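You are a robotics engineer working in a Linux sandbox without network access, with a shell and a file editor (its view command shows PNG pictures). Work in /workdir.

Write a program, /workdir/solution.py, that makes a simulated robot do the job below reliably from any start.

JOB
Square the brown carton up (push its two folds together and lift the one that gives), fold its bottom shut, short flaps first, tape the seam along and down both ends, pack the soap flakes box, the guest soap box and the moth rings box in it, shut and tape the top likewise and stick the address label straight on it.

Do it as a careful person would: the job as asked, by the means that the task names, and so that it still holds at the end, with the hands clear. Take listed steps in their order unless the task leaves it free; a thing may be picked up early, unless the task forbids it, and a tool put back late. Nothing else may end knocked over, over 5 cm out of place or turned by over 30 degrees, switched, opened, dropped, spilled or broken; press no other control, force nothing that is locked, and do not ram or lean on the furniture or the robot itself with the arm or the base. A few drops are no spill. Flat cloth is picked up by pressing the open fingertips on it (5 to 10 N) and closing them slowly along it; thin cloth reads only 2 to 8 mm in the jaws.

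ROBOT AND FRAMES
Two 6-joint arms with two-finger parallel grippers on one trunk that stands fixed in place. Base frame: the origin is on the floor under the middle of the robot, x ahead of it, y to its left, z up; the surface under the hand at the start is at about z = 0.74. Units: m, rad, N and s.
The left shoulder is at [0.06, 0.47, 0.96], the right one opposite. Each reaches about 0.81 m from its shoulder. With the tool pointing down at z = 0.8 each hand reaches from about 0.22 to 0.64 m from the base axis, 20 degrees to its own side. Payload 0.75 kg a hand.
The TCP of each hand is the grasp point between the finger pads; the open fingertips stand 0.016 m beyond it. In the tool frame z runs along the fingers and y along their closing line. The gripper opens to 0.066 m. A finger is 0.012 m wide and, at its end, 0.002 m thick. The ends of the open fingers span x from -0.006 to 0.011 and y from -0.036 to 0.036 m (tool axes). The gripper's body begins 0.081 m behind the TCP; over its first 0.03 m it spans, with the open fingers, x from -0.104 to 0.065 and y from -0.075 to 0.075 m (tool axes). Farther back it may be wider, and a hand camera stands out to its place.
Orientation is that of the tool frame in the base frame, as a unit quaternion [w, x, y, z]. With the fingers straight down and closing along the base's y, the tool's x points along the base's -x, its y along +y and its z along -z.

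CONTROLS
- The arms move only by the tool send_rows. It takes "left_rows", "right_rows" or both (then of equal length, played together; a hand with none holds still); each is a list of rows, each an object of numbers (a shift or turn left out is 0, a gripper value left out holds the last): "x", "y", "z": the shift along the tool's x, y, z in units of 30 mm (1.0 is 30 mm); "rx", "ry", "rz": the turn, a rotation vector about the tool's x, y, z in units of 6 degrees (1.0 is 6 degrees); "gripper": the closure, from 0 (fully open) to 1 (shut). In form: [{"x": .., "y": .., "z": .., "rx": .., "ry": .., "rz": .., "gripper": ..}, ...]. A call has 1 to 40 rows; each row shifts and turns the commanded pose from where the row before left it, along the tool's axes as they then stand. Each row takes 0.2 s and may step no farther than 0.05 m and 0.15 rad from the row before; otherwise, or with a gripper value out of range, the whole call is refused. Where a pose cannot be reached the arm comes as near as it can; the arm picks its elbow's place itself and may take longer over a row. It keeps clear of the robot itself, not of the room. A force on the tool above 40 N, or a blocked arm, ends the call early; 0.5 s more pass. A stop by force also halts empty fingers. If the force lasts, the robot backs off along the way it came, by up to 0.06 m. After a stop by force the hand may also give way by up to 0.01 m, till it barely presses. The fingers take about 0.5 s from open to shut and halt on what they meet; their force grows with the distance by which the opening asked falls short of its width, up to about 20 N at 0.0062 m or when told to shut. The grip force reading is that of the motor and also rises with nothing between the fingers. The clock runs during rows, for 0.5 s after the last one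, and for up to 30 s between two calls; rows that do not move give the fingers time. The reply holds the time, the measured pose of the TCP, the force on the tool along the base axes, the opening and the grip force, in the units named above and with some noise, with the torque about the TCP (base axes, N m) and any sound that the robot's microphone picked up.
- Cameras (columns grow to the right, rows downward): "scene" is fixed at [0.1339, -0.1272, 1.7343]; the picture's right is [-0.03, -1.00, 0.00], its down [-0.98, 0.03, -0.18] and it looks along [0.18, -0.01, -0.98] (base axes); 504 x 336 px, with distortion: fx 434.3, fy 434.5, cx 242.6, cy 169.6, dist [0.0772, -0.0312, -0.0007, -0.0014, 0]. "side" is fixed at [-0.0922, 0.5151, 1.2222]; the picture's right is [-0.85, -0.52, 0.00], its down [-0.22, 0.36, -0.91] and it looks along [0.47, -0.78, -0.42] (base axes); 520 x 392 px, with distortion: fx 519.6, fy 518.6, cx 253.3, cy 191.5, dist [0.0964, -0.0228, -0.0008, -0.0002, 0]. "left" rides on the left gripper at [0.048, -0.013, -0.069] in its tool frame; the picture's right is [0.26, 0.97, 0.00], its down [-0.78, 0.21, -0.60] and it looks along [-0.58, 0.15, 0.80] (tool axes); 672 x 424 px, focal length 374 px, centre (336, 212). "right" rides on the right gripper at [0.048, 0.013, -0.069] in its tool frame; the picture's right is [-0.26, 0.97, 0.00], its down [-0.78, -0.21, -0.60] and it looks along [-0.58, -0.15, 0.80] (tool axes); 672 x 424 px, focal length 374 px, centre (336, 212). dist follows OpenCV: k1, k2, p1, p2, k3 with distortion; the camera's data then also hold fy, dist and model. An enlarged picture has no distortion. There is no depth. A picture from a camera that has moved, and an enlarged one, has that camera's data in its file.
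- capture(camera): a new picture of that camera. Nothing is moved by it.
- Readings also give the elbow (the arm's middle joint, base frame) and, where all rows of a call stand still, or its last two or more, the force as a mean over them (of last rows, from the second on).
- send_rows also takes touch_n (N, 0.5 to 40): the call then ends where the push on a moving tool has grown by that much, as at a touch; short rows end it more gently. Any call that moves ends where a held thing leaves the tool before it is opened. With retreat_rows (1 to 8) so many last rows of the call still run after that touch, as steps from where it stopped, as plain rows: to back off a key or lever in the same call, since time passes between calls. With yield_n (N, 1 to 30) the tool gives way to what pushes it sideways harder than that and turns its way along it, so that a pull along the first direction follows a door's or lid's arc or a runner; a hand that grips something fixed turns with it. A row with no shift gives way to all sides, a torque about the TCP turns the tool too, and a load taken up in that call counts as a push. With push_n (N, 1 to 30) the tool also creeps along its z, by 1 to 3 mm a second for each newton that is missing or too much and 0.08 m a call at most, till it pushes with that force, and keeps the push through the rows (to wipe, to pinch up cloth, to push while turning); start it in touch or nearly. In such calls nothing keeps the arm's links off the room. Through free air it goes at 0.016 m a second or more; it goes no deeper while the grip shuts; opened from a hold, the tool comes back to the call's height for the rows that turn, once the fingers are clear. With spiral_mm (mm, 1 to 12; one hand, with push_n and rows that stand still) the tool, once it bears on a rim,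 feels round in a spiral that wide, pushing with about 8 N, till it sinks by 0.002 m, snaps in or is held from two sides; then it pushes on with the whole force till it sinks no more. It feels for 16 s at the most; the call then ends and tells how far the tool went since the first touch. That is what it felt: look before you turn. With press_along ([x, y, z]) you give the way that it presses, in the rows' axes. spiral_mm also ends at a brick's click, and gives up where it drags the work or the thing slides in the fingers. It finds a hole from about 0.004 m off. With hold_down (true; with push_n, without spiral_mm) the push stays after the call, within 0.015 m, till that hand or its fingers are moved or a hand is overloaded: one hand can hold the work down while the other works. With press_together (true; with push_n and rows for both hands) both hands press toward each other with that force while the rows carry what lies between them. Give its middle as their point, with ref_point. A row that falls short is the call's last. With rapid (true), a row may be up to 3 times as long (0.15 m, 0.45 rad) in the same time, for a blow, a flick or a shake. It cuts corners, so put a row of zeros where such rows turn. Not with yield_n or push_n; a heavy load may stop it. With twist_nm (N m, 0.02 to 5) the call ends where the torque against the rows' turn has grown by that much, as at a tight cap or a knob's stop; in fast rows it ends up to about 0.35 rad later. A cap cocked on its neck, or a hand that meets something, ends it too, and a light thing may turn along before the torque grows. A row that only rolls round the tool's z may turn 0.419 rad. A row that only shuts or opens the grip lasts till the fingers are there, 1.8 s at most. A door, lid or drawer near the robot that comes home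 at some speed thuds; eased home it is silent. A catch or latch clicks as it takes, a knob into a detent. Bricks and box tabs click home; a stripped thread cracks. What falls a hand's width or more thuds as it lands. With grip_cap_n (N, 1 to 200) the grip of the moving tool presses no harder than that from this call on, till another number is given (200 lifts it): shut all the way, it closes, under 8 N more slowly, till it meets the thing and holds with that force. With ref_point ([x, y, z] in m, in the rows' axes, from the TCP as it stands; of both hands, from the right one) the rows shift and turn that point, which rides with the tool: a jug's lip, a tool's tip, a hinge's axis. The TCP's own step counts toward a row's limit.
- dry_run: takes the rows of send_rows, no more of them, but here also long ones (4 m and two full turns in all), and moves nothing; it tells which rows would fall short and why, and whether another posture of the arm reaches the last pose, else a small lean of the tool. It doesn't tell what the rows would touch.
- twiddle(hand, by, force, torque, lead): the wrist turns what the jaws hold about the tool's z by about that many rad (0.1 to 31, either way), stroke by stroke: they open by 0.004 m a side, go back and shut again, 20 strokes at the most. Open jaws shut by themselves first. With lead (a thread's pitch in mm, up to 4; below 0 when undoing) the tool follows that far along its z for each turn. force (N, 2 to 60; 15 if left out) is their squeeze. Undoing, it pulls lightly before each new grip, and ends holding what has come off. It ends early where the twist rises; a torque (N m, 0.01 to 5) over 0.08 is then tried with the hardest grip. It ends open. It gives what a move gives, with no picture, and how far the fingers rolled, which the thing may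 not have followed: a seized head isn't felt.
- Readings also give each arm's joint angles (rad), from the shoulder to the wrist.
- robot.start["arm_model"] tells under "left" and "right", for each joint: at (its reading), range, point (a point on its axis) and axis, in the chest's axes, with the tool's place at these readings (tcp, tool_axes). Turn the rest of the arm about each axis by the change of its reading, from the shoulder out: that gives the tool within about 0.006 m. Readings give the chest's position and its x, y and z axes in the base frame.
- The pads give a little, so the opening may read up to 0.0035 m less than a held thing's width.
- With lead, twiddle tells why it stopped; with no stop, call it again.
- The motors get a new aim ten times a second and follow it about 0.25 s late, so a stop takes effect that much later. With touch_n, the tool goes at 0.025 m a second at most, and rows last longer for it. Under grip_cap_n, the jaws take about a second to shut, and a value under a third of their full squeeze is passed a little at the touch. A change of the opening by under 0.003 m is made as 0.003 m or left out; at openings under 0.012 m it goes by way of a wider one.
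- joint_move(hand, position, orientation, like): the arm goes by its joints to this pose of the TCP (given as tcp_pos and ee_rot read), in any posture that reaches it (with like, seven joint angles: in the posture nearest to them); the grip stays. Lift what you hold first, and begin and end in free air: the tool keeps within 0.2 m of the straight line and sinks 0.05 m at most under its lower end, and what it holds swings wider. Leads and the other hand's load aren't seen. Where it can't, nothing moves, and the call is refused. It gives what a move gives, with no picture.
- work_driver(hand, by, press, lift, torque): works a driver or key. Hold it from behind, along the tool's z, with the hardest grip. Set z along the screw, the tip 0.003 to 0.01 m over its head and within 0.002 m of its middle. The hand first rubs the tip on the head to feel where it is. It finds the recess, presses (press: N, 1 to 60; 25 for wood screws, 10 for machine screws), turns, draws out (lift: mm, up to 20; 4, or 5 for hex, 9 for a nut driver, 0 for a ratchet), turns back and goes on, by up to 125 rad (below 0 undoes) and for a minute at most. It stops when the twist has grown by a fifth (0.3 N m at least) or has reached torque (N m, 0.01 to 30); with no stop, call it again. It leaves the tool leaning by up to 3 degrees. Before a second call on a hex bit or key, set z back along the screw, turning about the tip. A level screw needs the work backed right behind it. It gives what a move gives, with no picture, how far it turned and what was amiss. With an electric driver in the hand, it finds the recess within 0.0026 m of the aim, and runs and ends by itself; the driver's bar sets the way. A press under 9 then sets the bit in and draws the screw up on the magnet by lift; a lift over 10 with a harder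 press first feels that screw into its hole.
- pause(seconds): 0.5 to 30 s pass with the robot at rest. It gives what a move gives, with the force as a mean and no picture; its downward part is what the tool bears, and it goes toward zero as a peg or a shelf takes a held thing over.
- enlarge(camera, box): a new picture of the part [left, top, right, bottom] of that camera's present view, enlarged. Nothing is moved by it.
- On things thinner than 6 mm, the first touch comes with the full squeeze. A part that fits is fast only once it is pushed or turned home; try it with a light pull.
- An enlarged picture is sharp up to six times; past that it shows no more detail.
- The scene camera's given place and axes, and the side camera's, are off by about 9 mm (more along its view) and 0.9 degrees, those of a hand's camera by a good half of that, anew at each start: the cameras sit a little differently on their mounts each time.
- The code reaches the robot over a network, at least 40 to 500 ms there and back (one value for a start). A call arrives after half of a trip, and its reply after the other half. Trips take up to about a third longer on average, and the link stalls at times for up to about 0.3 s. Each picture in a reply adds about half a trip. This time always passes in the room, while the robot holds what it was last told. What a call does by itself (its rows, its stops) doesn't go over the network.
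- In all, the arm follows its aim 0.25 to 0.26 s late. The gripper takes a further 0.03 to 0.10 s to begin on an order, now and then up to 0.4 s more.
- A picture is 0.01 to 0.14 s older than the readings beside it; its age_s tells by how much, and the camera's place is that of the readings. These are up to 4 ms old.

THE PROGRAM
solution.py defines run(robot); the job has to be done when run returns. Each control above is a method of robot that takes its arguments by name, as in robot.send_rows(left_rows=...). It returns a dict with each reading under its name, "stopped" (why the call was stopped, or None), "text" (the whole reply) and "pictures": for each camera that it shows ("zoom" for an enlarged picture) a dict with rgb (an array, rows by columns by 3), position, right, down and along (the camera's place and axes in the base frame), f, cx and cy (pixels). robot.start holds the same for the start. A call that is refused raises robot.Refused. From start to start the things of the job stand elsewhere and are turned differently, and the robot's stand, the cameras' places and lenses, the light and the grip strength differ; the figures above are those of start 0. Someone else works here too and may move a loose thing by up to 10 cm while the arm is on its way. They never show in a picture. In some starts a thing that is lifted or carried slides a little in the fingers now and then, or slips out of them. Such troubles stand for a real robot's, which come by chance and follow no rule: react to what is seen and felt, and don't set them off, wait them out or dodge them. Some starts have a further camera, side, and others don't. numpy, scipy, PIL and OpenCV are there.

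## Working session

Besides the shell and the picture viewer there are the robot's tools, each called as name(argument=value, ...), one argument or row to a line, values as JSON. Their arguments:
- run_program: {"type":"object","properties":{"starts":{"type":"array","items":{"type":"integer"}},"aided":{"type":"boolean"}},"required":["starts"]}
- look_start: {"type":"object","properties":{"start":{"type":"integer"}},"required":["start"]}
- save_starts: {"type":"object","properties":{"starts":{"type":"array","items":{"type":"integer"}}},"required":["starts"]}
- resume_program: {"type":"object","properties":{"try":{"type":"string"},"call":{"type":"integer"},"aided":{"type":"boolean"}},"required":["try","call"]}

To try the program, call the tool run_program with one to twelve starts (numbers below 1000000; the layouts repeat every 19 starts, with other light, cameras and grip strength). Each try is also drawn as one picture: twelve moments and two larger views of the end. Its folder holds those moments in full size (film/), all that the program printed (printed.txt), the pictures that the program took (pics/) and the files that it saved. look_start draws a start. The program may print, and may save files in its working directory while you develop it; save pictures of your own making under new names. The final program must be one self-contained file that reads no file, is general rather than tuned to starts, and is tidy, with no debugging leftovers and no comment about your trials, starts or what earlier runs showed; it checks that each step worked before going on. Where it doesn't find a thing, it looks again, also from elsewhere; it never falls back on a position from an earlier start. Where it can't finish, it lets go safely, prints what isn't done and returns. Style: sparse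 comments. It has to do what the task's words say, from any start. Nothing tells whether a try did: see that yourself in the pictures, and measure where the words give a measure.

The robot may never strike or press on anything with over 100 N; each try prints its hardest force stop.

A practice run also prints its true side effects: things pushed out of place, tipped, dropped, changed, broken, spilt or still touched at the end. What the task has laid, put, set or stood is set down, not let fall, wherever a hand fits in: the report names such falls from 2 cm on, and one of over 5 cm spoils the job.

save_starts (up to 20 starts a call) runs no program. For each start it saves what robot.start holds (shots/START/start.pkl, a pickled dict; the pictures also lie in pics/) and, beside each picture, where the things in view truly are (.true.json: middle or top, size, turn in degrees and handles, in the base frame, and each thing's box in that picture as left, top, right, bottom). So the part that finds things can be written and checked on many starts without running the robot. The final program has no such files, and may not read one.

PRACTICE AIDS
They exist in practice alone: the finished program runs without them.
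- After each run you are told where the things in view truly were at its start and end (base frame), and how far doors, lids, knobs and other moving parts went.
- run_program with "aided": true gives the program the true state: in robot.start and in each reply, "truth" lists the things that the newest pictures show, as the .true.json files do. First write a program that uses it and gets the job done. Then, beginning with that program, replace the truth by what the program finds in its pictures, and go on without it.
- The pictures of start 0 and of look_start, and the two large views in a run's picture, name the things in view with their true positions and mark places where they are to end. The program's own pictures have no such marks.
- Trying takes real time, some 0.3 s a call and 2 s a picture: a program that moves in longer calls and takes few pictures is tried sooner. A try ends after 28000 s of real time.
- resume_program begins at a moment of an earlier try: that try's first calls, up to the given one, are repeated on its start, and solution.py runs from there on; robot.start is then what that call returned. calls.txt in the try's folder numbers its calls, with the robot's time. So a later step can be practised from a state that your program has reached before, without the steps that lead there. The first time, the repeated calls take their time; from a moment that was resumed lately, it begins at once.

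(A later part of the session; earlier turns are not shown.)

```bash
cd /workdir; cat p/d_cameras.py p/f_fitting.py
```

```text
# ---------------------------------------------------------------- cameras and their calibration

MOUNT = {hand: (vec(0.0478, SIDE[hand] * 0.0126, -0.0695),
                frame(vec(-0.5768, -SIDE[hand] * 0.1528, 0.8025), vec(-0.7757, -SIDE[hand] * 0.2055, -0.5967)))
         for hand in HANDS}


def looking(hand, eye, target, across):
    """The tool pose that aims a hand's camera; across is roughly the picture's downward."""
    shift, axes = MOUNT[hand]
    R = frame(target - eye, across) @ axes.T
    return eye - R @ shift, R


def camera_pose(name, given, fix):
    """Given are a hand's read joints or a fixed camera's stated pose; fix holds the calibrated errors."""
    if name in HANDS:
        p, R = forward(name, given + fix[6:])
        return p + R @ (MOUNT[name][0] + fix[:3]), R @ turned(fix[3:6]) @ MOUNT[name][1]
    return given[0] + fix[:3], turned(fix[3:6]) @ given[1]


def tints(rgb):
    """Log ratios red : green and green : blue, and log brightness."""
    return np.log(rgb.astype(np.float32) + 4) @ np.float32([[1, 0, 1 / 3], [-1, 1, 1 / 3], [0, -1, 1 / 3]])


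def table_tint(views):
    values = np.concatenate([tints(view.rgb[::6, ::6]).reshape(-1, 3) for view in views])
    return np.median(values[(np.abs(values[:, :2]).max(1) < 0.25) & (values[:, 2] > np.percentile(values[:, 2], 55))], 0)


class View:
    """An undistorted picture with its camera's pose and the robot's shape at that moment."""

    def __init__(self, name, picture, given, fix, robot_shape, white):
        self.name, self.given, self.robot_shape, self.white, self.maps = name, given, robot_shape, white, {}
        self.rgb, self.f, self.centre = picture['rgb'], picture['f'], vec(picture['cx'], picture['cy']) - 0.5
        self.size = vec(*self.rgb.shape[1::-1])
        self.eye, self.axes = camera_pose(name, given, fix)

    def project(self, points):
        local = (points - self.eye) @ self.axes
        return self.centre + self.f * local[..., :2] / np.maximum(local[..., 2:], 1e-6)

    def rays(self, pixels):
        return unit(np.insert((pixels - self.centre) / self.f, 2, 1, axis=-1) @ self.axes.T)

    def at_height(self, pixels, z):
        rays = self.rays(pixels)
        return self.eye + rays * (z - self.eye[2]) / rays[..., 2:]

    def inside(self, pixels, border=2):
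        return ((pixels > border) & (pixels < self.size - 1 - border)).all(-1)

    def tints(self):
        return cv2.GaussianBlur(tints(self.rgb), (0, 0), 0.8) - self.white

    def covered(self):
        mask = np.zeros(self.rgb.shape[:2], np.uint8)
        for points in corners(grown(self.robot_shape, 0.003)):
            depth = (points - self.eye) @ self.axes[:, 2]
            if depth.min() > 0.005:
                cv2.fillConvexPoly(mask, cv2.convexHull(self.project(points).astype(np.int32)), 1)
        return mask > 0

    def share(self, colour):
        """How much each pixel looks like a colour, from -1 to 1; 0 where the robot is in the way."""
        if colour not in self.maps:
            hue, (weakest, strongest), (darkest, lightest) = np.float32(colour[:2]), colour[2], colour[3]
            tint, light = self.tints[..., :2], self.tints[..., 2]
            strength = np.clip(tint @ hue / (hue @ hue), weakest, strongest)[..., None]
            off = norm(tint - strength * hue) / (0.045 + 0.12 * norm(hue) * strength[..., 0])
            off += np.abs(light - np.clip(light, darkest, lightest)) / 0.08
            self.maps[colour] = np.where(self.covered, 0, 2 * np.exp(-0.5 * off ** 2) - 1).astype(np.float32)
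        return self.maps[colour]

    def read(self, image, points):
        """A map's values at a 2-D array of points; 0 outside the picture."""
        return cv2.remap(image, self.project(points).astype(np.float32), None, cv2.INTER_LINEAR)


def features(view):
    grey = cv2.cvtColor(view.rgb, cv2.COLOR_RGB2GRAY)
    found, codes = cv2.SIFT_create(1200, contrastThreshold=0.02).detectAndCompute(grey, None)
    if len(found) < 12:
        return np.zeros((0, 2)), np.zeros((0, 128), np.float32)
    return np.array([point.pt for point in found]) - 0.25, np.sqrt(codes / (codes.sum(1, keepdims=True) + 1e-6))


def matches(one, two, found_one, found_two):
    """Index pairs of features that two views share, on or above the table."""
    base = two.eye - one.eye
    if min(len(found_one[0]), len(found_two[0])) < 12 or norm(base) < 0.02:
        return []
    alike = found_one[1] @ found_two[1].T
    a, b = np.arange(len(alike)), alike.argmax(1)
    mutual, best = alike.argmax(0)[b] == a, alike[a, b]
    alike[a, b] = 0
    keep = mutual & (1 - best < 0.64 * (1 - alike.max(1)))
    a, b = a[keep], b[keep]
    u, v = one.rays(found_one[0][a]), two.rays(found_two[0][b])
    uv = (u * v).sum(1)
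    s, t = (u @ base - uv * (v @ base)) / (1 - uv ** 2 + 1e-9), (uv * (u @ base) - v @ base) / (1 - uv ** 2 + 1e-9)
    P, Q = one.eye + s[:, None] * u, two.eye + t[:, None] * v
    keep = (np.minimum(s, t) > 0.12) & (norm(P - Q) < 0.1 * np.minimum(s, t) + 0.02) & (abs(P[:, 2] - 0.85) < 0.22)
    a, b = a[keep], b[keep]
    if len(a) < 12:
        return []
    _, good = cv2.findEssentialMat((found_one[0][a] - one.centre) / one.f, (found_two[0][b] - two.centre) / two.f,
                                   np.eye(3), cv2.RANSAC, 0.999, 1 / 374)
    return [] if good is None or good.sum() < 12 else zip(a[good[:, 0] > 0], b[good[:, 0] > 0])


def feature_tracks(views):
    """Rows of (view, point, column, row), and a first guess of each point."""
    found, parent = [features(view) for view in views], {}

    def root(key):
        while parent.setdefault(key, key) != key:
            key = parent[key]
        return key

    for i, j in itertools.combinations(range(len(views)), 2):
        for a, b in matches(views[i], views[j], found[i], found[j]):
            parent[root((i, a))] = root((j, b))
    groups, seen, points = {}, [], []
    for key in list(parent):
        groups.setdefault(root(key), []).append(key)
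    for group in groups.values():
        if len(group) >= 3 and len({i for i, _ in group}) == len(group):
            rays = np.array([views[i].rays(found[i][0][k]) for i, k in group])
            across = np.eye(3) - rays[:, :, None] * rays[:, None]
            point = np.linalg.solve(across.sum(0) + 1e-9 * np.eye(3),
                                    np.einsum('nij,nj->i', across, [views[i].eye for i, _ in group]))
            if 0.65 < point[2] < 1.1:
                seen += [(i, len(points), *found[i][0][k]) for i, k in group]
                points.append(point)
    return np.array(seen).reshape(-1, 4), np.array(points)


def calibrate(views):
    """Bundle adjustment of the joint offsets and camera errors. Returns them, the points, and the inliers per camera."""
    seen, points = feature_tracks(views)
    if len(points) < 50:
        raise Trouble('too little texture in view to calibrate the arms')
    view_of, point_of = seen[:, 0].astype(int), seen[:, 1].astype(int)
    spread = {name: [0.004] * 3 + [0.008] * 3 + [0.05] * 6 if name in HANDS else [0.012] * 3 + [0.02] * 3
              for name in sorted({view.name for view in views})}
    edges = np.cumsum([0] + [len(s) for s in spread.values()])
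    span = {name: slice(a, b) for name, a, b in zip(spread, edges, edges[1:])}
    prior, fix = np.concatenate(list(spread.values())) ** -2., np.zeros(edges[-1])
    target = np.array([(row[2:] - views[i].centre) / views[i].f for i, row in zip(view_of, seen)])
    scale = np.array([min(view.f, 700) for view in views])[view_of]
    for step in range(40):
        eyes, axes, change = [], [], np.zeros((len(views), 6, len(fix)))
        for i, view in enumerate(views):
            own = fix[span[view.name]]
            eye, R = camera_pose(view.name, view.given, own)
            eyes.append(eye)
            axes.append(R)
            for k, nudge in enumerate(1e-4 * np.eye(len(own)), span[view.name].start):
                eye2, R2 = camera_pose(view.name, view.given, own + nudge)
                change[i, :, k] = np.r_[eye2 - eye, turn_of(R2 @ R.T)] / 1e-4
        R, ray = np.array(axes)[view_of], points[point_of] - np.array(eyes)[view_of]
        local = np.einsum('ni,nij->nj', ray, R)
        flat = local[:, :2] / local[:, 2:]
        error = norm(flat - target) * scale
        weight = scale * (1 + (error / max(0.9, 30 * 0.8 ** step)) ** 2) ** (-0.5 if step < 22 else -1)
        by_point = (R[:, :, :2] - R[:, :, 2:] * flat[:, None]).transpose(0, 2, 1) * (weight / local[:, 2])[:, None, None]
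        by_fix = np.concatenate([-by_point, np.cross(by_point, ray[:, None])], 2) @ change[view_of]
        both = np.concatenate([by_point, by_fix, ((target - flat) * weight[:, None])[..., None]], 2)
        sums = np.zeros((len(points), 3, both.shape[2]))
        np.add.at(sums, point_of, by_point.transpose(0, 2, 1) @ both)
        reduced = np.linalg.solve(sums[..., :3] + 100 * np.eye(3), sums[..., 3:])
        stacked = both[..., 3:].reshape(-1, len(fix) + 1)
        system = (stacked.T @ stacked - np.einsum('nik,nil->kl', sums[..., 3:], reduced))[:-1] / 16
        update = np.linalg.solve(system[:, :-1] + np.diag(prior), system[:, -1] - prior * fix)
        fix = fix + update
        points = points + reduced[..., -1] - reduced[..., :-1] @ update
    good = error < 1.5
    support = {name: sum(views[i].name == name for i in view_of[good]) for name in span}
    firm = np.bincount(point_of[good], minlength=len(points)) >= 3
    return {name: fix[part] for name, part in span.items()}, points[firm], support


class Eyes:
    """Takes pictures and hands them out as calibrated views."""

    def __init__(self, arms):
        self.arms = arms
        pictures = arms.robot.start['pictures']
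        self.fixed = {name: {key: value for key, value in picture.items() if key != 'rgb'} | {'shape': picture['rgb'].shape}
                      for name, picture in pictures.items() if name in ('scene', 'side')}
        self.fix = {name: np.zeros(12 if name in HANDS else 6) for name in (*HANDS, *self.fixed)}
        self.white = dict.fromkeys(self.fix)

    def stated(self, name):
        data = self.fixed[name]
        return np.array(data['position']), frame(np.array(data['along']), np.array(data['down']))

    def take(self, name, box=None):
        arms = self.arms
        if box is None:
            picture = arms.robot.capture(camera=name)['pictures'][name]
        else:
            picture = arms.robot.enlarge(camera=name, box=[int(round(side)) for side in box])['pictures']['zoom']
        given = arms.read_joints(name) if name in HANDS else self.stated(name)
        return View(name, picture, given, self.fix[name], joined(arms.shape(hand) for hand in HANDS), self.white[name])

    def quarters(self, name):
        height, width = self.fixed[name]['shape'][:2]
        return [self.take(name, vec(u, v, u + 0.54, v + 0.54) * [width, height, width, height])
                for u in (0, 0.46) for v in (0, 0.46)]

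    def around(self, name, points):
        """A fixed camera's picture, enlarged on some points; None if they are out of its sight."""
        data = self.fixed[name]
        eye, axes = camera_pose(name, self.stated(name), self.fix[name])
        local = (np.reshape(points, (-1, 3)) - eye) @ axes
        size = vec(*data['shape'][1::-1])
        pixels = data['f'] * local[:, :2] / local[:, 2:] + [data['cx'], data['cy']]
        low, high = np.maximum(pixels.min(0), 0), np.minimum(pixels.max(0), size)
        if local[:, 2].min() < 0.05 or (high - low).min() < 8:
            return None
        extent = size * np.clip(1.06 * ((high - low) / size).max(), 1 / 6, 0.98)
        corner = np.clip((low + high - extent) / 2, 0, size - extent)
        return self.take(name, [*corner, *(corner + extent)])


# ---------------------------------------------------------------- fitting models to pictures

EDGE_LINES = np.array([(np.insert(signs, k, 0), np.eye(3)[k]) for k in range(3) for signs in itertools.product((-1, 1), repeat=2)])


class Edges:
    """Points on the edges of a model that a view should show, with the solid seen on either side of them."""

    def __init__(self, thing, view, spacing=0.01, cover=NOTHING):
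        solids = thing.solids()
        eye = np.einsum('kij,kj->ki', solids[:, 1:4], view.eye - solids[:, 0])
        facing = (EDGE_LINES[:, 0] * eye[:, None] > solids[:, None, 4]).any(2)
        count = np.round(2 * solids[:, 4] @ EDGE_LINES[:, 1].T / spacing + 0.1).astype(int) * facing
        part, line = np.divmod(np.repeat(np.arange(count.size), count.ravel()), 12)
        along = np.concatenate([(np.arange(n) + 0.5) / n * 2 - 1 for n in count.ravel()])
        self.part, self.local = part, EDGE_LINES[line, 0] + EDGE_LINES[line, 1] * along[:, None]
        self.points = self.on(solids)
        across = np.cross(unit(self.points - view.eye), solids[part, 1 + line // 4])
        self.across, pixels = unit(across + 1e-9), view.project(self.points)
        self.keep(view.inside(pixels, 6) & (norm(across) > 0.3))
        self.keep(~view.covered[tuple(view.project(self.points).astype(int).T[::-1])])
        self.keep(cast(view.eye, self.points, joined([solids, cover]))[2] > -0.0015)
        (one, normal_one, past_one), (two, normal_two, past_two) = (
            cast(view.eye, self.points + side * self.across, solids) for side in (-0.0007, 0.0007))
        self.sides, self.outer = np.column_stack([one, two]), (one < 0) != (two < 0)
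        unlike = np.array([[a != b for a in thing.colours] for b in thing.colours])[one, two]
        crease = (np.abs((normal_one * normal_two).sum(1)) < 0.8) | (np.abs(past_one - past_two) > 0.02)
        self.outer |= unlike & (one >= 0)
        self.keep(self.outer | crease & (one >= 0))

    def keep(self, which):
        vars(self).update({key: value[which] for key, value in vars(self).items()})

    def on(self, solids):
        own = solids[self.part]
        return own[:, 0] + np.einsum('ni,nij->nj', self.local * own[:, 4], own[:, 1:4])

    def evidence(self, thing, view, offsets):
        """How much the picture looks like each edge, at even offsets across it."""
        step = offsets[1] - offsets[0]
        pixel = np.median(norm(self.points - view.eye)) / view.f
        k = max(1, round(pixel / step))
        wide = offsets[0] + step * np.arange(-2 * k, len(offsets) + 2 * k)
        points = self.points[:, None] + wide[:, None] * self.across[:, None]
        tint = view.read(view.tints, points)
        slope = norm((tint[:, 3 * k:-k] - tint[:, k:-3 * k]) * [1.5, 1.5, 1])
        shares = {colour: view.read(view.share(colour), points) / 2 + 0.5 for colour in set(thing.colours)}
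        shares, n = np.array([shares[colour] for colour in thing.colours]), np.arange(len(points))
        fits = 1.0
        for (own, other), part in zip((self.sides.T, self.sides.T[::-1]), (slice(0, -4 * k), slice(4 * k, None))):
            fits = fits * np.where(own[:, None] >= 0, shares[own, n], 1 - shares[other, n])[:, part]
        near_best = cv2.dilate(slope, np.ones((1, 4 * k + 1)))
        return (slope / (near_best + 1e-6)) ** 4 * slope / (slope + 0.08) * (0.1 + fits) * np.where(self.outer, 1, 0.6)[:, None]


def search(thing, views, reach, turn, cover=NOTHING):
    """The place and turn within some range at which the model's colours fit best, and how well, from -1 to 1."""
    random, radius = np.random.default_rng(0), np.ptp(corners(thing.solids())[..., :2], axis=(0, 1)).max() / 2
    blur = min(max(reach / 3, 0.006), 0.025, 0.6 * radius)
    centre = thing.solids()[:, 0].mean(0)
    shifts, turns = sweep(-reach, reach, blur / 2), sweep(-turn, turn, math.degrees(blur / radius) / 1.5)
    shifts = np.array(list(itertools.product(shifts, shifts, [0])))
    score, total = np.zeros((len(turns), len(shifts))), 1e-9
    for view in views:
        edges = Edges(thing, view, 0.006, cover)
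        edges.keep(edges.outer)
        if len(edges.points) < 5:
            continue
        which = random.integers(len(edges.points), size=240)
        points = edges.points[which] + random.uniform(-1.5 * blur, 1.5 * blur, (240, 1)) * edges.across[which]
        hit = cast(view.eye, points, thing.solids())[0]
        colour_of, sign = np.where(hit < 0, edges.sides[which].max(1), hit), np.where(hit < 0, -1., 1.)
        weight = len(edges.points) / 240
        total += len(edges.points)
        for colour in set(thing.colours):
            own = np.array([colour == other for other in thing.colours])[colour_of]
            for i, angle in enumerate(turns if own.any() else ()):
                spots = centre + (points[own] - centre) @ rot(Z, angle).T + shifts[:, None]
                score[i] += weight * view.read(view.share(colour), spots) @ sign[own]
    score = score / total - 0.01 * norm(shifts) / reach - 0.01 * np.abs(turns)[:, None] / turn
    i, j = np.unravel_index(score.argmax(), score.shape)
    x, y, _ = centre + shifts[j] + rot(Z, turns[i]) @ (thing.at() - centre)
    thing = thing.but(x=x, y=y, yaw=thing.yaw + turns[i])
    if blur > 0.008:
        return search(thing, views, blur * 0.9, math.degrees(blur / radius), cover)
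    return thing, score[i, j]


def refine(thing, views, spread, cover=NOTHING):
    """Fits the values named in spread to the pictures' edges. Also gives the share of the outline that was found."""
    keys, first = list(spread), vec(*(getattr(thing, key) for key in spread))
    doubt = vec(*spread.values(), *(0.001 if view.name in HANDS else 0.002 for view in views for _ in 'uv'))
    change, share = np.zeros(len(doubt)), 0.0
    for reach, blurs in ((0.012, (0.005, 0.003)), (0.006, (0.002, 0.0012)), (0.004, (0.001, 0.0007))):
        offsets, rows, evidence, outer = np.linspace(-reach, reach, 25), [], [], []
        nudged = [thing.but(**{key: getattr(thing, key) + 0.01 * spread[key]}).solids() for key in keys]
        for i, view in enumerate(views):
            edges = Edges(thing, view, cover=cover)
            if len(edges.points) > 3:
                J = np.zeros((len(edges.points), len(doubt)))
                J[:, :len(keys)] = np.transpose([((edges.on(solids) - edges.points) * edges.across).sum(1) / 0.01 for solids in nudged])
                own = slice(len(keys) + 2 * i, len(keys) + 2 * i + 2)
                J[:, own] = edges.across @ view.axes[:, :2] * doubt[own]
                edges.points = edges.points + edges.across * (J[:, own] @ change[own])[:, None]
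                rows.append(J)
                evidence.append(edges.evidence(thing, view, offsets))
                outer.append(edges.outer)
        if not rows:
            return thing, 0.0
        J, evidence, outer, step = np.concatenate(rows), np.concatenate(evidence), np.concatenate(outer), 0 * change
        for blur in np.repeat(blurs, 5):
            likely = evidence * np.exp(-0.5 * ((offsets - (J @ step)[:, None]) / blur) ** 2)
            mass = likely.sum(1) + 1e-9
            weighted = J.T * (mass / (mass + 0.4)) / (3 * blur) ** 2
            step = np.linalg.solve(weighted @ J + np.eye(len(doubt)), weighted @ (likely @ offsets / mass) - change)
        change += step
        thing = thing.but(**dict(zip(keys, first + (change * doubt)[:len(keys)])))
        found = (evidence * (np.abs(offsets - (J @ step)[:, None]) < 0.002)).max(1) > 0.25
        share = found[outer].sum() / (outer.sum() + 5)
    return thing, share
```

```bash
cd /workdir; cat p/h_planning.py p/i_survey.py p/k_job.py p/x_survey.py tools/load.py tools/dry.py
```

```text
# ---------------------------------------------------------------- choosing variants and places

ENOUGH = 0.015


def rate(room, stroke, floor=-1.0):
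    """Gives a stroke its roomiest variant and joint path, and tells its slack; anything below the floor is as bad."""
    hand, tool, best = stroke.hand, stroke.tool(), floor
    stroke.path = None
    for rank, variant in enumerate(stroke.make.variants):
        cap = ENOUGH - 0.0003 * rank
        if best >= cap:
            break
        poses = [pose for phase in stroke.phases(variant).values() for pose in phase]
        for q in postures(hand, fill({hand: poses}, 0.04, 0.3)[hand]):
            q -= 2 * np.pi * np.round((q.max(0) + q.min(0)) / (4 * np.pi))
            if min(cap, 0.15 * (joint_room(q - room.arms.offset[hand]) - 0.03)) > best:
                slack = min(cap, room.slack(hand, thinned(q), tool, stroke.touches())) - 0.0001 * (q[0, 4] < 0)
                if slack > best:
                    best, stroke.variant, stroke.path = slack, variant, q
    stroke.slack = best
    return best


def thinned(q, spacing=0.025):
    way = np.r_[0, np.cumsum(norm(np.diff(q, axis=0) * LEVER))]
    return q[np.r_[np.unique(way // spacing, return_index=True)[1], -1]]


def rate_all(room, needs, floor=-1.0, order=None):
    """The least slack among needs: strokes, solids that the carton sweeps, or plain numbers."""
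    least, order = ENOUGH, order or list(range(len(needs)))
    for i in list(order):
        need = needs[i]
        least = min(least, rate(room, need, floor) if isinstance(need, Stroke) else
                    room.spare(need, ('carton',)) if isinstance(need, np.ndarray) else need)
        if least <= floor:
            order.insert(0, order.pop(order.index(i)))
            break
    return least


def best_of(room, options, needs):
    """The best of (cost, option) pairs by the slack of what each needs, less its cost; also that slack and those needs."""
    best, order, found = -1.0, [], None
    for cost, option in sorted(options, key=lambda pair: pair[0]):
        if ENOUGH - 0.002 - cost <= best:
            break
        wanted = needs(option)
        order = order or list(range(len(wanted)))
        slack = rate_all(room, wanted, best + cost, order)
        if slack - cost > best + 1e-9:
            best, found = slack - cost, (option, slack, wanted)
    if found is None:
        raise Trouble('no place within reach')
    return found


def places_around(thing, x, y):
    for dx, dy, turn in itertools.product(sweep(-0.045, 0.09, 0.015), sweep(-0.1, 0.1, 0.02), (0, -8, 8, -16, 16)):
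        yield 0.04 * math.hypot(dx, dy) + 0.0002 * abs(turn), thing.but(x=x + dx, y=y + dy, yaw=turn - 90)


def on_table(room, carton):
    return corners(carton.solids()[::3])[..., 0].min() - room.near_edge - 0.008


def needs_to_square(room, c):
    square = c.but(wall=90)
    return [on_table(room, c), joined([c.solids(), square.solids(), c.but(wall=45).solids()]),
            Stroke(brace, 'left', square), Stroke(lift_fold, 'right', c), Stroke(stop_fold, 'left', c)]


def needs_to_shut(room, c):
    return [on_table(room, c), c.solids(), *(Stroke(make, 'left', c) for make in (pinch_long, hold_short, hold_long)),
            *(Stroke(make, 'right', c) for make in (span_shorts, push_long))]


def needs_to_pack(room, c):
    return [c.flaps(-58, -58).solids(), *needs_to_shut(room, c.flaps(-26, -23)),
            *(Stroke(make, hand, c) for make in (spread_long, spread_short) for hand in HANDS)]


def needs_to_tape(room, c):
    held = HeldGun(z=0.006)
    return [on_table(room, c), c.solids(), Stroke(tape_right, 'right', c, held), Stroke(tape_left, 'right', c, held),
            Stroke(hold_edge, 'left', c), Stroke(hold_end, 'left', c)]


def needs_to_carry(room, start, end, turn, via):
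    return [on_table(room, start), carry_sweep(start, end, turn, via),
            *(Stroke(carry, hand, start, end, turn, via) for hand in HANDS)]


def needs_to_drag(hand, start, end):
    return [joined(start.towards(end, share).solids() for share in (0.25, 0.5, 0.75)), Stroke(drag, hand, start, end)]


def label_spot(c):
    return Label(x=c.at(0, LABEL_SIDE)[0], y=c.at(0, LABEL_SIDE)[1], z=c.z, height=c.height + 0.0035, yaw=c.yaw - 90)


def needs_to_label(room, c, label):
    return [on_table(room, c), c.solids(), Stroke(take_label, 'left', label, c), Stroke(press_label, 'right', c, label_spot(c))]


def plan_places(room, flat, label):
    """Where the carton is to stand for each step: (carton, slack, needs) by name."""
    plan = {}
    inverted = flat.but(lying=False, wall=90, legs=0).flaps(0, 0)
    upright = inverted.but(legs=90)

    def choose(name, carton, x, y, needs):
        plan[name] = best_of(room, places_around(carton, x, y), needs)
        return plan[name][0]
    shut = choose('bottom', inverted, 0.335, 0, lambda c: needs_to_shut(room, c))
    choose('square', flat.but(lying=True, wall=2, legs=0).flaps(0, 0), 0.35, 0,
           lambda c: needs_to_square(room, c) + needs_to_carry(room, c.but(wall=85, left=45), shut, 90, 0.5))
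    choose('bottom tape', inverted.flaps(90, 90), 0.32, -0.11, lambda c: needs_to_tape(room, c))
    pack = choose('top', upright, 0.335, 0, lambda c: needs_to_pack(room, c))
    choose('turn over', inverted.flaps(90, 90), 0.33, -0.1, lambda c: needs_to_carry(room, c, pack, 180, 0))
    choose('top tape', upright.flaps(90, 90), 0.32, -0.11, lambda c: needs_to_tape(room, c))
    choose('label', upright.flaps(90, 90), 0.32, -0.11, lambda c: needs_to_label(room, c, label))
    return plan


# ---------------------------------------------------------------- finding things

PLACE = dict(x=0.008, y=0.008, yaw=4)
TABLE_TOP = (0.001, 0.001, (0, 1), (-0.6, 0.3))
CELL = 0.005


def table_grid(z):
    return np.stack(np.meshgrid(np.arange(0.1, 0.8, CELL), np.arange(-0.9, 0.9, CELL), [z], indexing='ij'), -1)[:, :, 0]


def nearest_views(thing, views, count):
    """The views that show most of a thing, the steep and close ones first."""
    points = corners(thing.solids()).reshape(-1, 3)

    def worth(view):
        pixels, line = view.project(points), view.eye - points.mean(0)
        seen = (~view.covered[tuple(pixels[view.inside(pixels)].astype(int).T[::-1])]).sum() / len(points)
        return seen ** 2 * unit(line)[2] ** 2 * min(view.f / norm(line), 900)
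    return sorted(views, key=worth)[-count:]


def find(thing, views, turn, near_edge=0.17, cover=NOTHING):
    """Looks for a thing anywhere on the table. Gives it and the share of its outline that was found."""
    points = corners(thing.solids()).reshape(-1, 3)
    grid, window = table_grid(points[:, 2].max() - 0.005), int(np.ptp(points[:, :2], axis=0).min() / CELL)
    likely = grid[..., 0] > near_edge + 0.01
    for colour in set(thing.colours):
        shares = np.array([view.read(view.share(colour), grid) for view in views])
        likely = likely * cv2.blur(np.maximum(shares, 0).sum(0) / (np.abs(shares).sum(0) + 0.5), (window, window))
    best = thing, 0.0
    for _ in range(4):
        spot = grid[np.unravel_index(likely.argmax(), likely.shape)]
        likely[norm(grid - spot) < 0.08] = 0
        x, y, _ = spot + thing.at() - (points.min(0) + points.max(0)) / 2
        guess = thing.but(x=x, y=y)
        chosen = nearest_views(guess, views, 5)
        guess = search(guess, chosen[-3:], 0.06, turn, cover)[0]
        best = max(best, refine(guess, chosen, PLACE, cover), key=lambda pair: pair[1])
        if best[1] > 0.55:
            break
    return best


def table_edges(views, solids):
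    """How near to the robot and how far to its left the table is seen to reach."""
    grid = table_grid(TABLE)
    shares = np.array([view.read(cv2.blur(view.share(TABLE_TOP), (7, 7)), grid) for view in views])
    local = np.einsum('xyki,kji->xykj', grid[:, :, None] - solids[:, 0], solids[:, 1:4])
    free = (np.abs(local) > solids[:, 4] + 0.03).any(3).all(2)
    on, seen = (shares.max(0) > 0.5) & free, (np.abs(shares).max(0) > 0.5) & free
    x, y = grid[:, 0, 0], grid[0, :, 1]
    across, ahead = (y > -0.45) & (y < 0.35), (x > 0.27) & (x < 0.6)
    off_rows = on[:, across].sum(1) < 0.45 * seen[:, across].sum(1)
    off_columns = on[ahead].sum(0) <= 0.45 * seen[ahead].sum(0)
    return x[off_rows & (x < 0.33)].max(initial=0.17) + CELL, y[off_columns & (y > 0.3)].min(initial=0.7)


def leaflet_solids(points):
    """The leaning leaflet from the points that lie on one slope, as wide as they allow; None if there are too few."""
    points, lean, best = points[(points[:, 0] > 0.42) & (points[:, 2] > TABLE + 0.02)], 30, (25, None, None)
    for yaw in sweep(-35, 35, 0.5):
        axes = rot(Z, yaw) @ rot(Y, lean)
        depth = (points - TABLE * Z) @ axes[:, 0]
        close = np.abs(depth[:, None] - depth) < 0.004
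        if close.sum(1).max(initial=0) > best[0]:
            best = close.sum(1).max(), axes, points[close[close.sum(1).argmax()]]
    if best[1] is None:
        return None
    local = (best[2] - TABLE * Z) @ best[1]
    depth, (low, high) = np.median(local[:, 0]), np.percentile(local[:, 1], [1, 99])
    foot = depth * sin(lean) / cos(lean)
    return placed(block((depth, min(high - 0.42, low), foot), (depth + 0.12, max(low + 0.42, high), foot + 0.31)), TABLE * Z, best[1])


def survey(views, points):
    """All the things of the job by name, the leaflet's solids and the table's edges."""
    wanted = [(Carton(yaw=-90), 45), (Feeder(yaw=-90), 45), (Gun(), 45)]
    wanted += [(Box(name=name, size=size, colours=[colour]), 90) for name, (size, colour) in BOXES.items()]
    things = {}
    for thing, turn in wanted:
        things[thing.name], share = find(thing, views, turn)
        if share < 0.4:
            raise Trouble(f'the {thing.name} was not found')
    close = [view for view in views if view.name in HANDS]
    level = np.median([refine(thing, nearest_views(thing, close, 10), dict(PLACE, z=0.006))[0].z
                       for thing in things.values() if not isinstance(thing, (Carton, Gun))])
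    for thing in things.values():
        thing.become(refine(thing.but(z=level), nearest_views(thing, views, 8), PLACE)[0])
    leaflet = leaflet_solids(points)
    if leaflet is None:
        raise Trouble('the leaflet was not found')
    return things, leaflet, table_edges(views, joined(thing.bulk() for thing in things.values()))


# ---------------------------------------------------------------- the job

class Job:
    def __init__(self, robot):
        self.arms = Arms(robot)
        self.room, self.eyes = Room(self.arms), Eyes(self.arms)

    def rest(self, *hands):
        """Takes hands high up beside their shoulders, out of the cameras' way."""
        for hand in hands:
            places = [vec(waist, -0.2, 1.35, 0, 1.9, waist) for waist in (-0.25, 0, 0.25)]
            self.room.travel(hand, max(places, key=lambda q: min(self.room.slack(hand, q[None]), 0.01)))

    def scan(self, hand, count):
        """Pictures of the table from well-spread postures."""
        random, goals, views = self.room.random, [], []
        while len(goals) < count:
            eye = random.uniform((0.15, -0.05, 1.0), (0.42, 0.4, 1.2)) * [1, -SIDE[hand], 1]
            target = vec(random.uniform(0.38, 0.6), 0.4 * eye[1] + random.uniform(-0.25, 0.1), 0.78)
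            for q in postures(hand, [looking(hand, eye, target, rot(Z, random.uniform(0, 360)) @ X)])[:1]:
                if abs(q[0, 3]) < 2 and q[0, 4] > 0.3 and q[0, 1] > -0.35 and self.room.slack(hand, q) > 0.02:
                    goals.append(q[0])
        while goals:
            self.room.travel(hand, goals.pop(np.argmin(norm((goals - self.arms.aim[hand]) * LEVER))))
            self.arms.pause()
            views.append(self.eyes.take(hand))
        self.rest(hand)
        return views

    def calibrate(self):
        room, eyes = self.room, self.eyes
        room.put('unseen', joined([block((0.17, -1, 0.7), (1, 1, 0.84)), block((0.5, -0.6, 0.7), (1, 0.3, 1.02))]), 0.03)
        if 'side' in eyes.fixed:
            place = eyes.stated('side')[0]
            room.put('side camera', joined([solid(place, (0.05, 0.05, 0.04)), solid(place - 0.3 * Z, (0.025, 0.025, 0.3))]))
        self.rest(*HANDS)
        views = [view for name in eyes.fixed for view in eyes.quarters(name)]
        for count in (11, 6, 6):
            views += self.scan('right', count) + self.scan('left', count)
            fix, points, support = calibrate(views)
            if min(support['left'], support['right'], 8 * support['scene']) >= 500:
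                break
        print(len(points), support, {k: v.round(4) for k, v in fix.items()})
        eyes.fix = fix
        for hand in HANDS:
            self.arms.aim[hand] = self.arms.aim[hand] + fix[hand][6:]
            self.arms.offset[hand] = fix[hand][6:]
        for view in views:
            view.eye, view.axes = camera_pose(view.name, view.given, fix[view.name])
        self.cloud = points
        return views


def run(robot):
    import pickle,time
    class Rec:
        def __init__(s,r): s.r=r; s.n=0; s.Refused=r.Refused; s.start=r.start; s.truth={}; s.text=[]
        def __getattr__(s,k):
            def f(**kw):
                try: r=getattr(s.r,k)(**kw)
                except s.Refused as e: print('REFUSED',k,e); raise
                s.n+=1
                for t in r.get('truth') or []: s.truth[t['name']]=t
                if r.get('stopped') or 'out of reach' in r['text']: print('STOP',s.n,k,r['stopped'],[l for l in r['text'].split('\n') if 'reach' in l])
                return r
            return f
    r=Rec(robot); job=Job(r); shots=[]; take=job.eyes.take
    def rec(name,box=None):
        v=take(name,box); shots.append((r.n,name,v.given,v.robot_shape)); return v
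    job.eyes.take=rec; t=time.time()
    job.calibrate()
    job.eyes.quarters('scene'); job.arms.pause()
    pickle.dump((shots,job.eyes.fix,job.cloud,r.truth),open('survey.pkl','wb')); print('time',time.time()-t,job.arms.last['clock'])
import pickle,glob,json,sys,time
from PIL import Image
exec(''.join(open(f).read() for f in sorted(glob.glob('/workdir/p/[a-j]_*.py'))))
np.set_printoptions(precision=3,suppress=True,linewidth=200)
def pic_files(d): return sorted((f for f in glob.glob(f'{d}/pics/*.png') if not f.split('/')[-1].startswith('000_')),key=lambda f:int(f.split('/')[-1].split('_')[0]))
def load_view(f,shot,fix):
    n,name,given,shape=shot[:4]
    p=json.load(open(f[:-3]+'json')); p['rgb']=np.array(Image.open(f).convert('RGB'))
    return View(name,p,given,fix[name],shape,None)
def load_survey(s):
    d=sorted(glob.glob(f'/workdir/runs/*_start{s}/survey.pkl'))[-1][:-11]; shots,fix,cloud,truth=pickle.load(open(d+'/survey.pkl','rb'))
    V=[load_view(f,x,fix) for f,x in zip(pic_files(d),shots)]
    for n in fix:
        w=table_tint([v for v in V if v.name==n])
        for v in V:
            if v.name==n: v.white=w
    return V,fix,cloud,truth
def sheet(ims,cols,out='/workdir/view/a.png',scale=1):
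    h=max(i.shape[0] for i in ims); w=max(i.shape[1] for i in ims); M=np.zeros((h*-(-len(ims)//cols),w*cols,3),np.uint8)
    for k,i in enumerate(ims):
        if i.ndim==2: i=np.dstack([i]*3)
        M[k//cols*h:k//cols*h+i.shape[0],k%cols*w:k%cols*w+i.shape[1]]=i
    Image.fromarray(cv2.resize(M,None,fx=scale,fy=scale,interpolation=cv2.INTER_AREA)).save(out)
def draw(view,*things,colour=(0,255,0)):
    im=view.rgb.copy()
    for t in things:
        e=Edges(t,view,0.006)
        for p,sil in zip(view.project(e.points),e.outer): cv2.circle(im,tuple(int(round(a)) for a in p),0,colour if sil else (255,255,0),-1)
    return im
# ideal robot for offline runs
import pickle,glob,json,sys,time,traceback,numpy as np
class Fake:
    class Refused(Exception): pass
    def __init__(s,G,start,off=None):
        s.G=G; S=pickle.load(open(f'/workdir/shots/{start}/start.pkl','rb')); s.S=S; s.clock=0; s.calls=0
        s.q={h:np.delete(S[h+'_joint angles'],2) for h in G['HANDS']}; s.c={h:G['forward'](h,s.q[h]) for h in s.q}; s.w={h:.066 for h in s.q}; s.hook=None
        s.start={**s.reply(),'pictures':S['pictures']}
    def reply(s):
        G=s.G; r={'text':'','stopped':None,'clock':s.clock}; s.calls+=1
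        for h in s.q:
            p,R=G['forward'](h,s.q[h]); x,y,z,w=G['Rotation'].from_matrix(R).as_quat()
            r.update({h+'_tcp_pos':p,h+'_ee_rot':[w,x,y,z],h+'_joint angles':list(np.insert(s.q[h],2,0)),h+'_wrist_force':[0,0,0],h+'_mean force':[0,0,0],h+'_moment':[0,0,0],h+'_width':s.w[h],h+'_grasp_force':0})
        return r
    def send_rows(s,left_rows=(),right_rows=(),**kw):
        G=s.G; n=max(len(left_rows),len(right_rows)); assert 0<n<=40; s.clock+=0.2*n+0.5
        for i in range(n):
            for h,rows in(('left',left_rows),('right',right_rows)):
                if rows:
                    r=rows[i]; p,R=s.c[h]; d=np.array([r['x'],r['y'],r['z']])*.03; w=np.radians(6*np.array([r['rx'],r['ry'],r['rz']])); assert np.linalg.norm(d)<.05 and np.linalg.norm(w)<.15
                    s.c[h]=p+R@d,R@G['turned'](w); q=G['nearest_posture'](h,[s.c[h]],s.q[h]); assert q is not None,'reach'; s.q[h]=q[0]-G['sag'](q[0])
                    if 'gripper' in r: s.w[h]=.066*(1-r['gripper'])
            if s.hook: s.hook()
        return s.reply()
    def joint_move(s,hand,position,orientation,like):
        G=s.G; w,x,y,z=orientation; s.c[hand]=np.array(position),G['Rotation'].from_quat([x,y,z,w]).as_matrix(); q=np.delete(like,2); s.q[hand]=q-G['sag'](q); s.clock+=2
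        if s.hook: s.hook()
        return s.reply()
    def pause(s,seconds): s.clock+=seconds; return s.reply()
    def capture(s,camera): s.calls+=1; return {'text':'','pictures':s.S['pictures']}
    def enlarge(s,camera,box): s.calls+=1; return {'text':'','pictures':{'zoom':s.S['pictures'][camera]}}
```

```bash
cd /workdir; ls; ls src tools
```

```text
cal_dev.json
p
pics
runs
shots
solution.py
src
start0
tools
view
src:
base0.py
box.py
carton.py
carton_v1.py
e1.py
e10.py
e11.py
e12.py
e13.py
e2.py
e3.py
e4.py
e5.py
e6.py
e7.py
e8.py
e9.py
geo.py
gun.py
lib.py
lib_old.py

tools:
b.sh
ba.py
dry.py
dv.py
fake.py
fric.py
kfit.py
kp.py
last.sh
lay.py
load.py
mk.py
mk.sh
mont.py
pr.sh
show.sh
t1.py
t_cal.py
```

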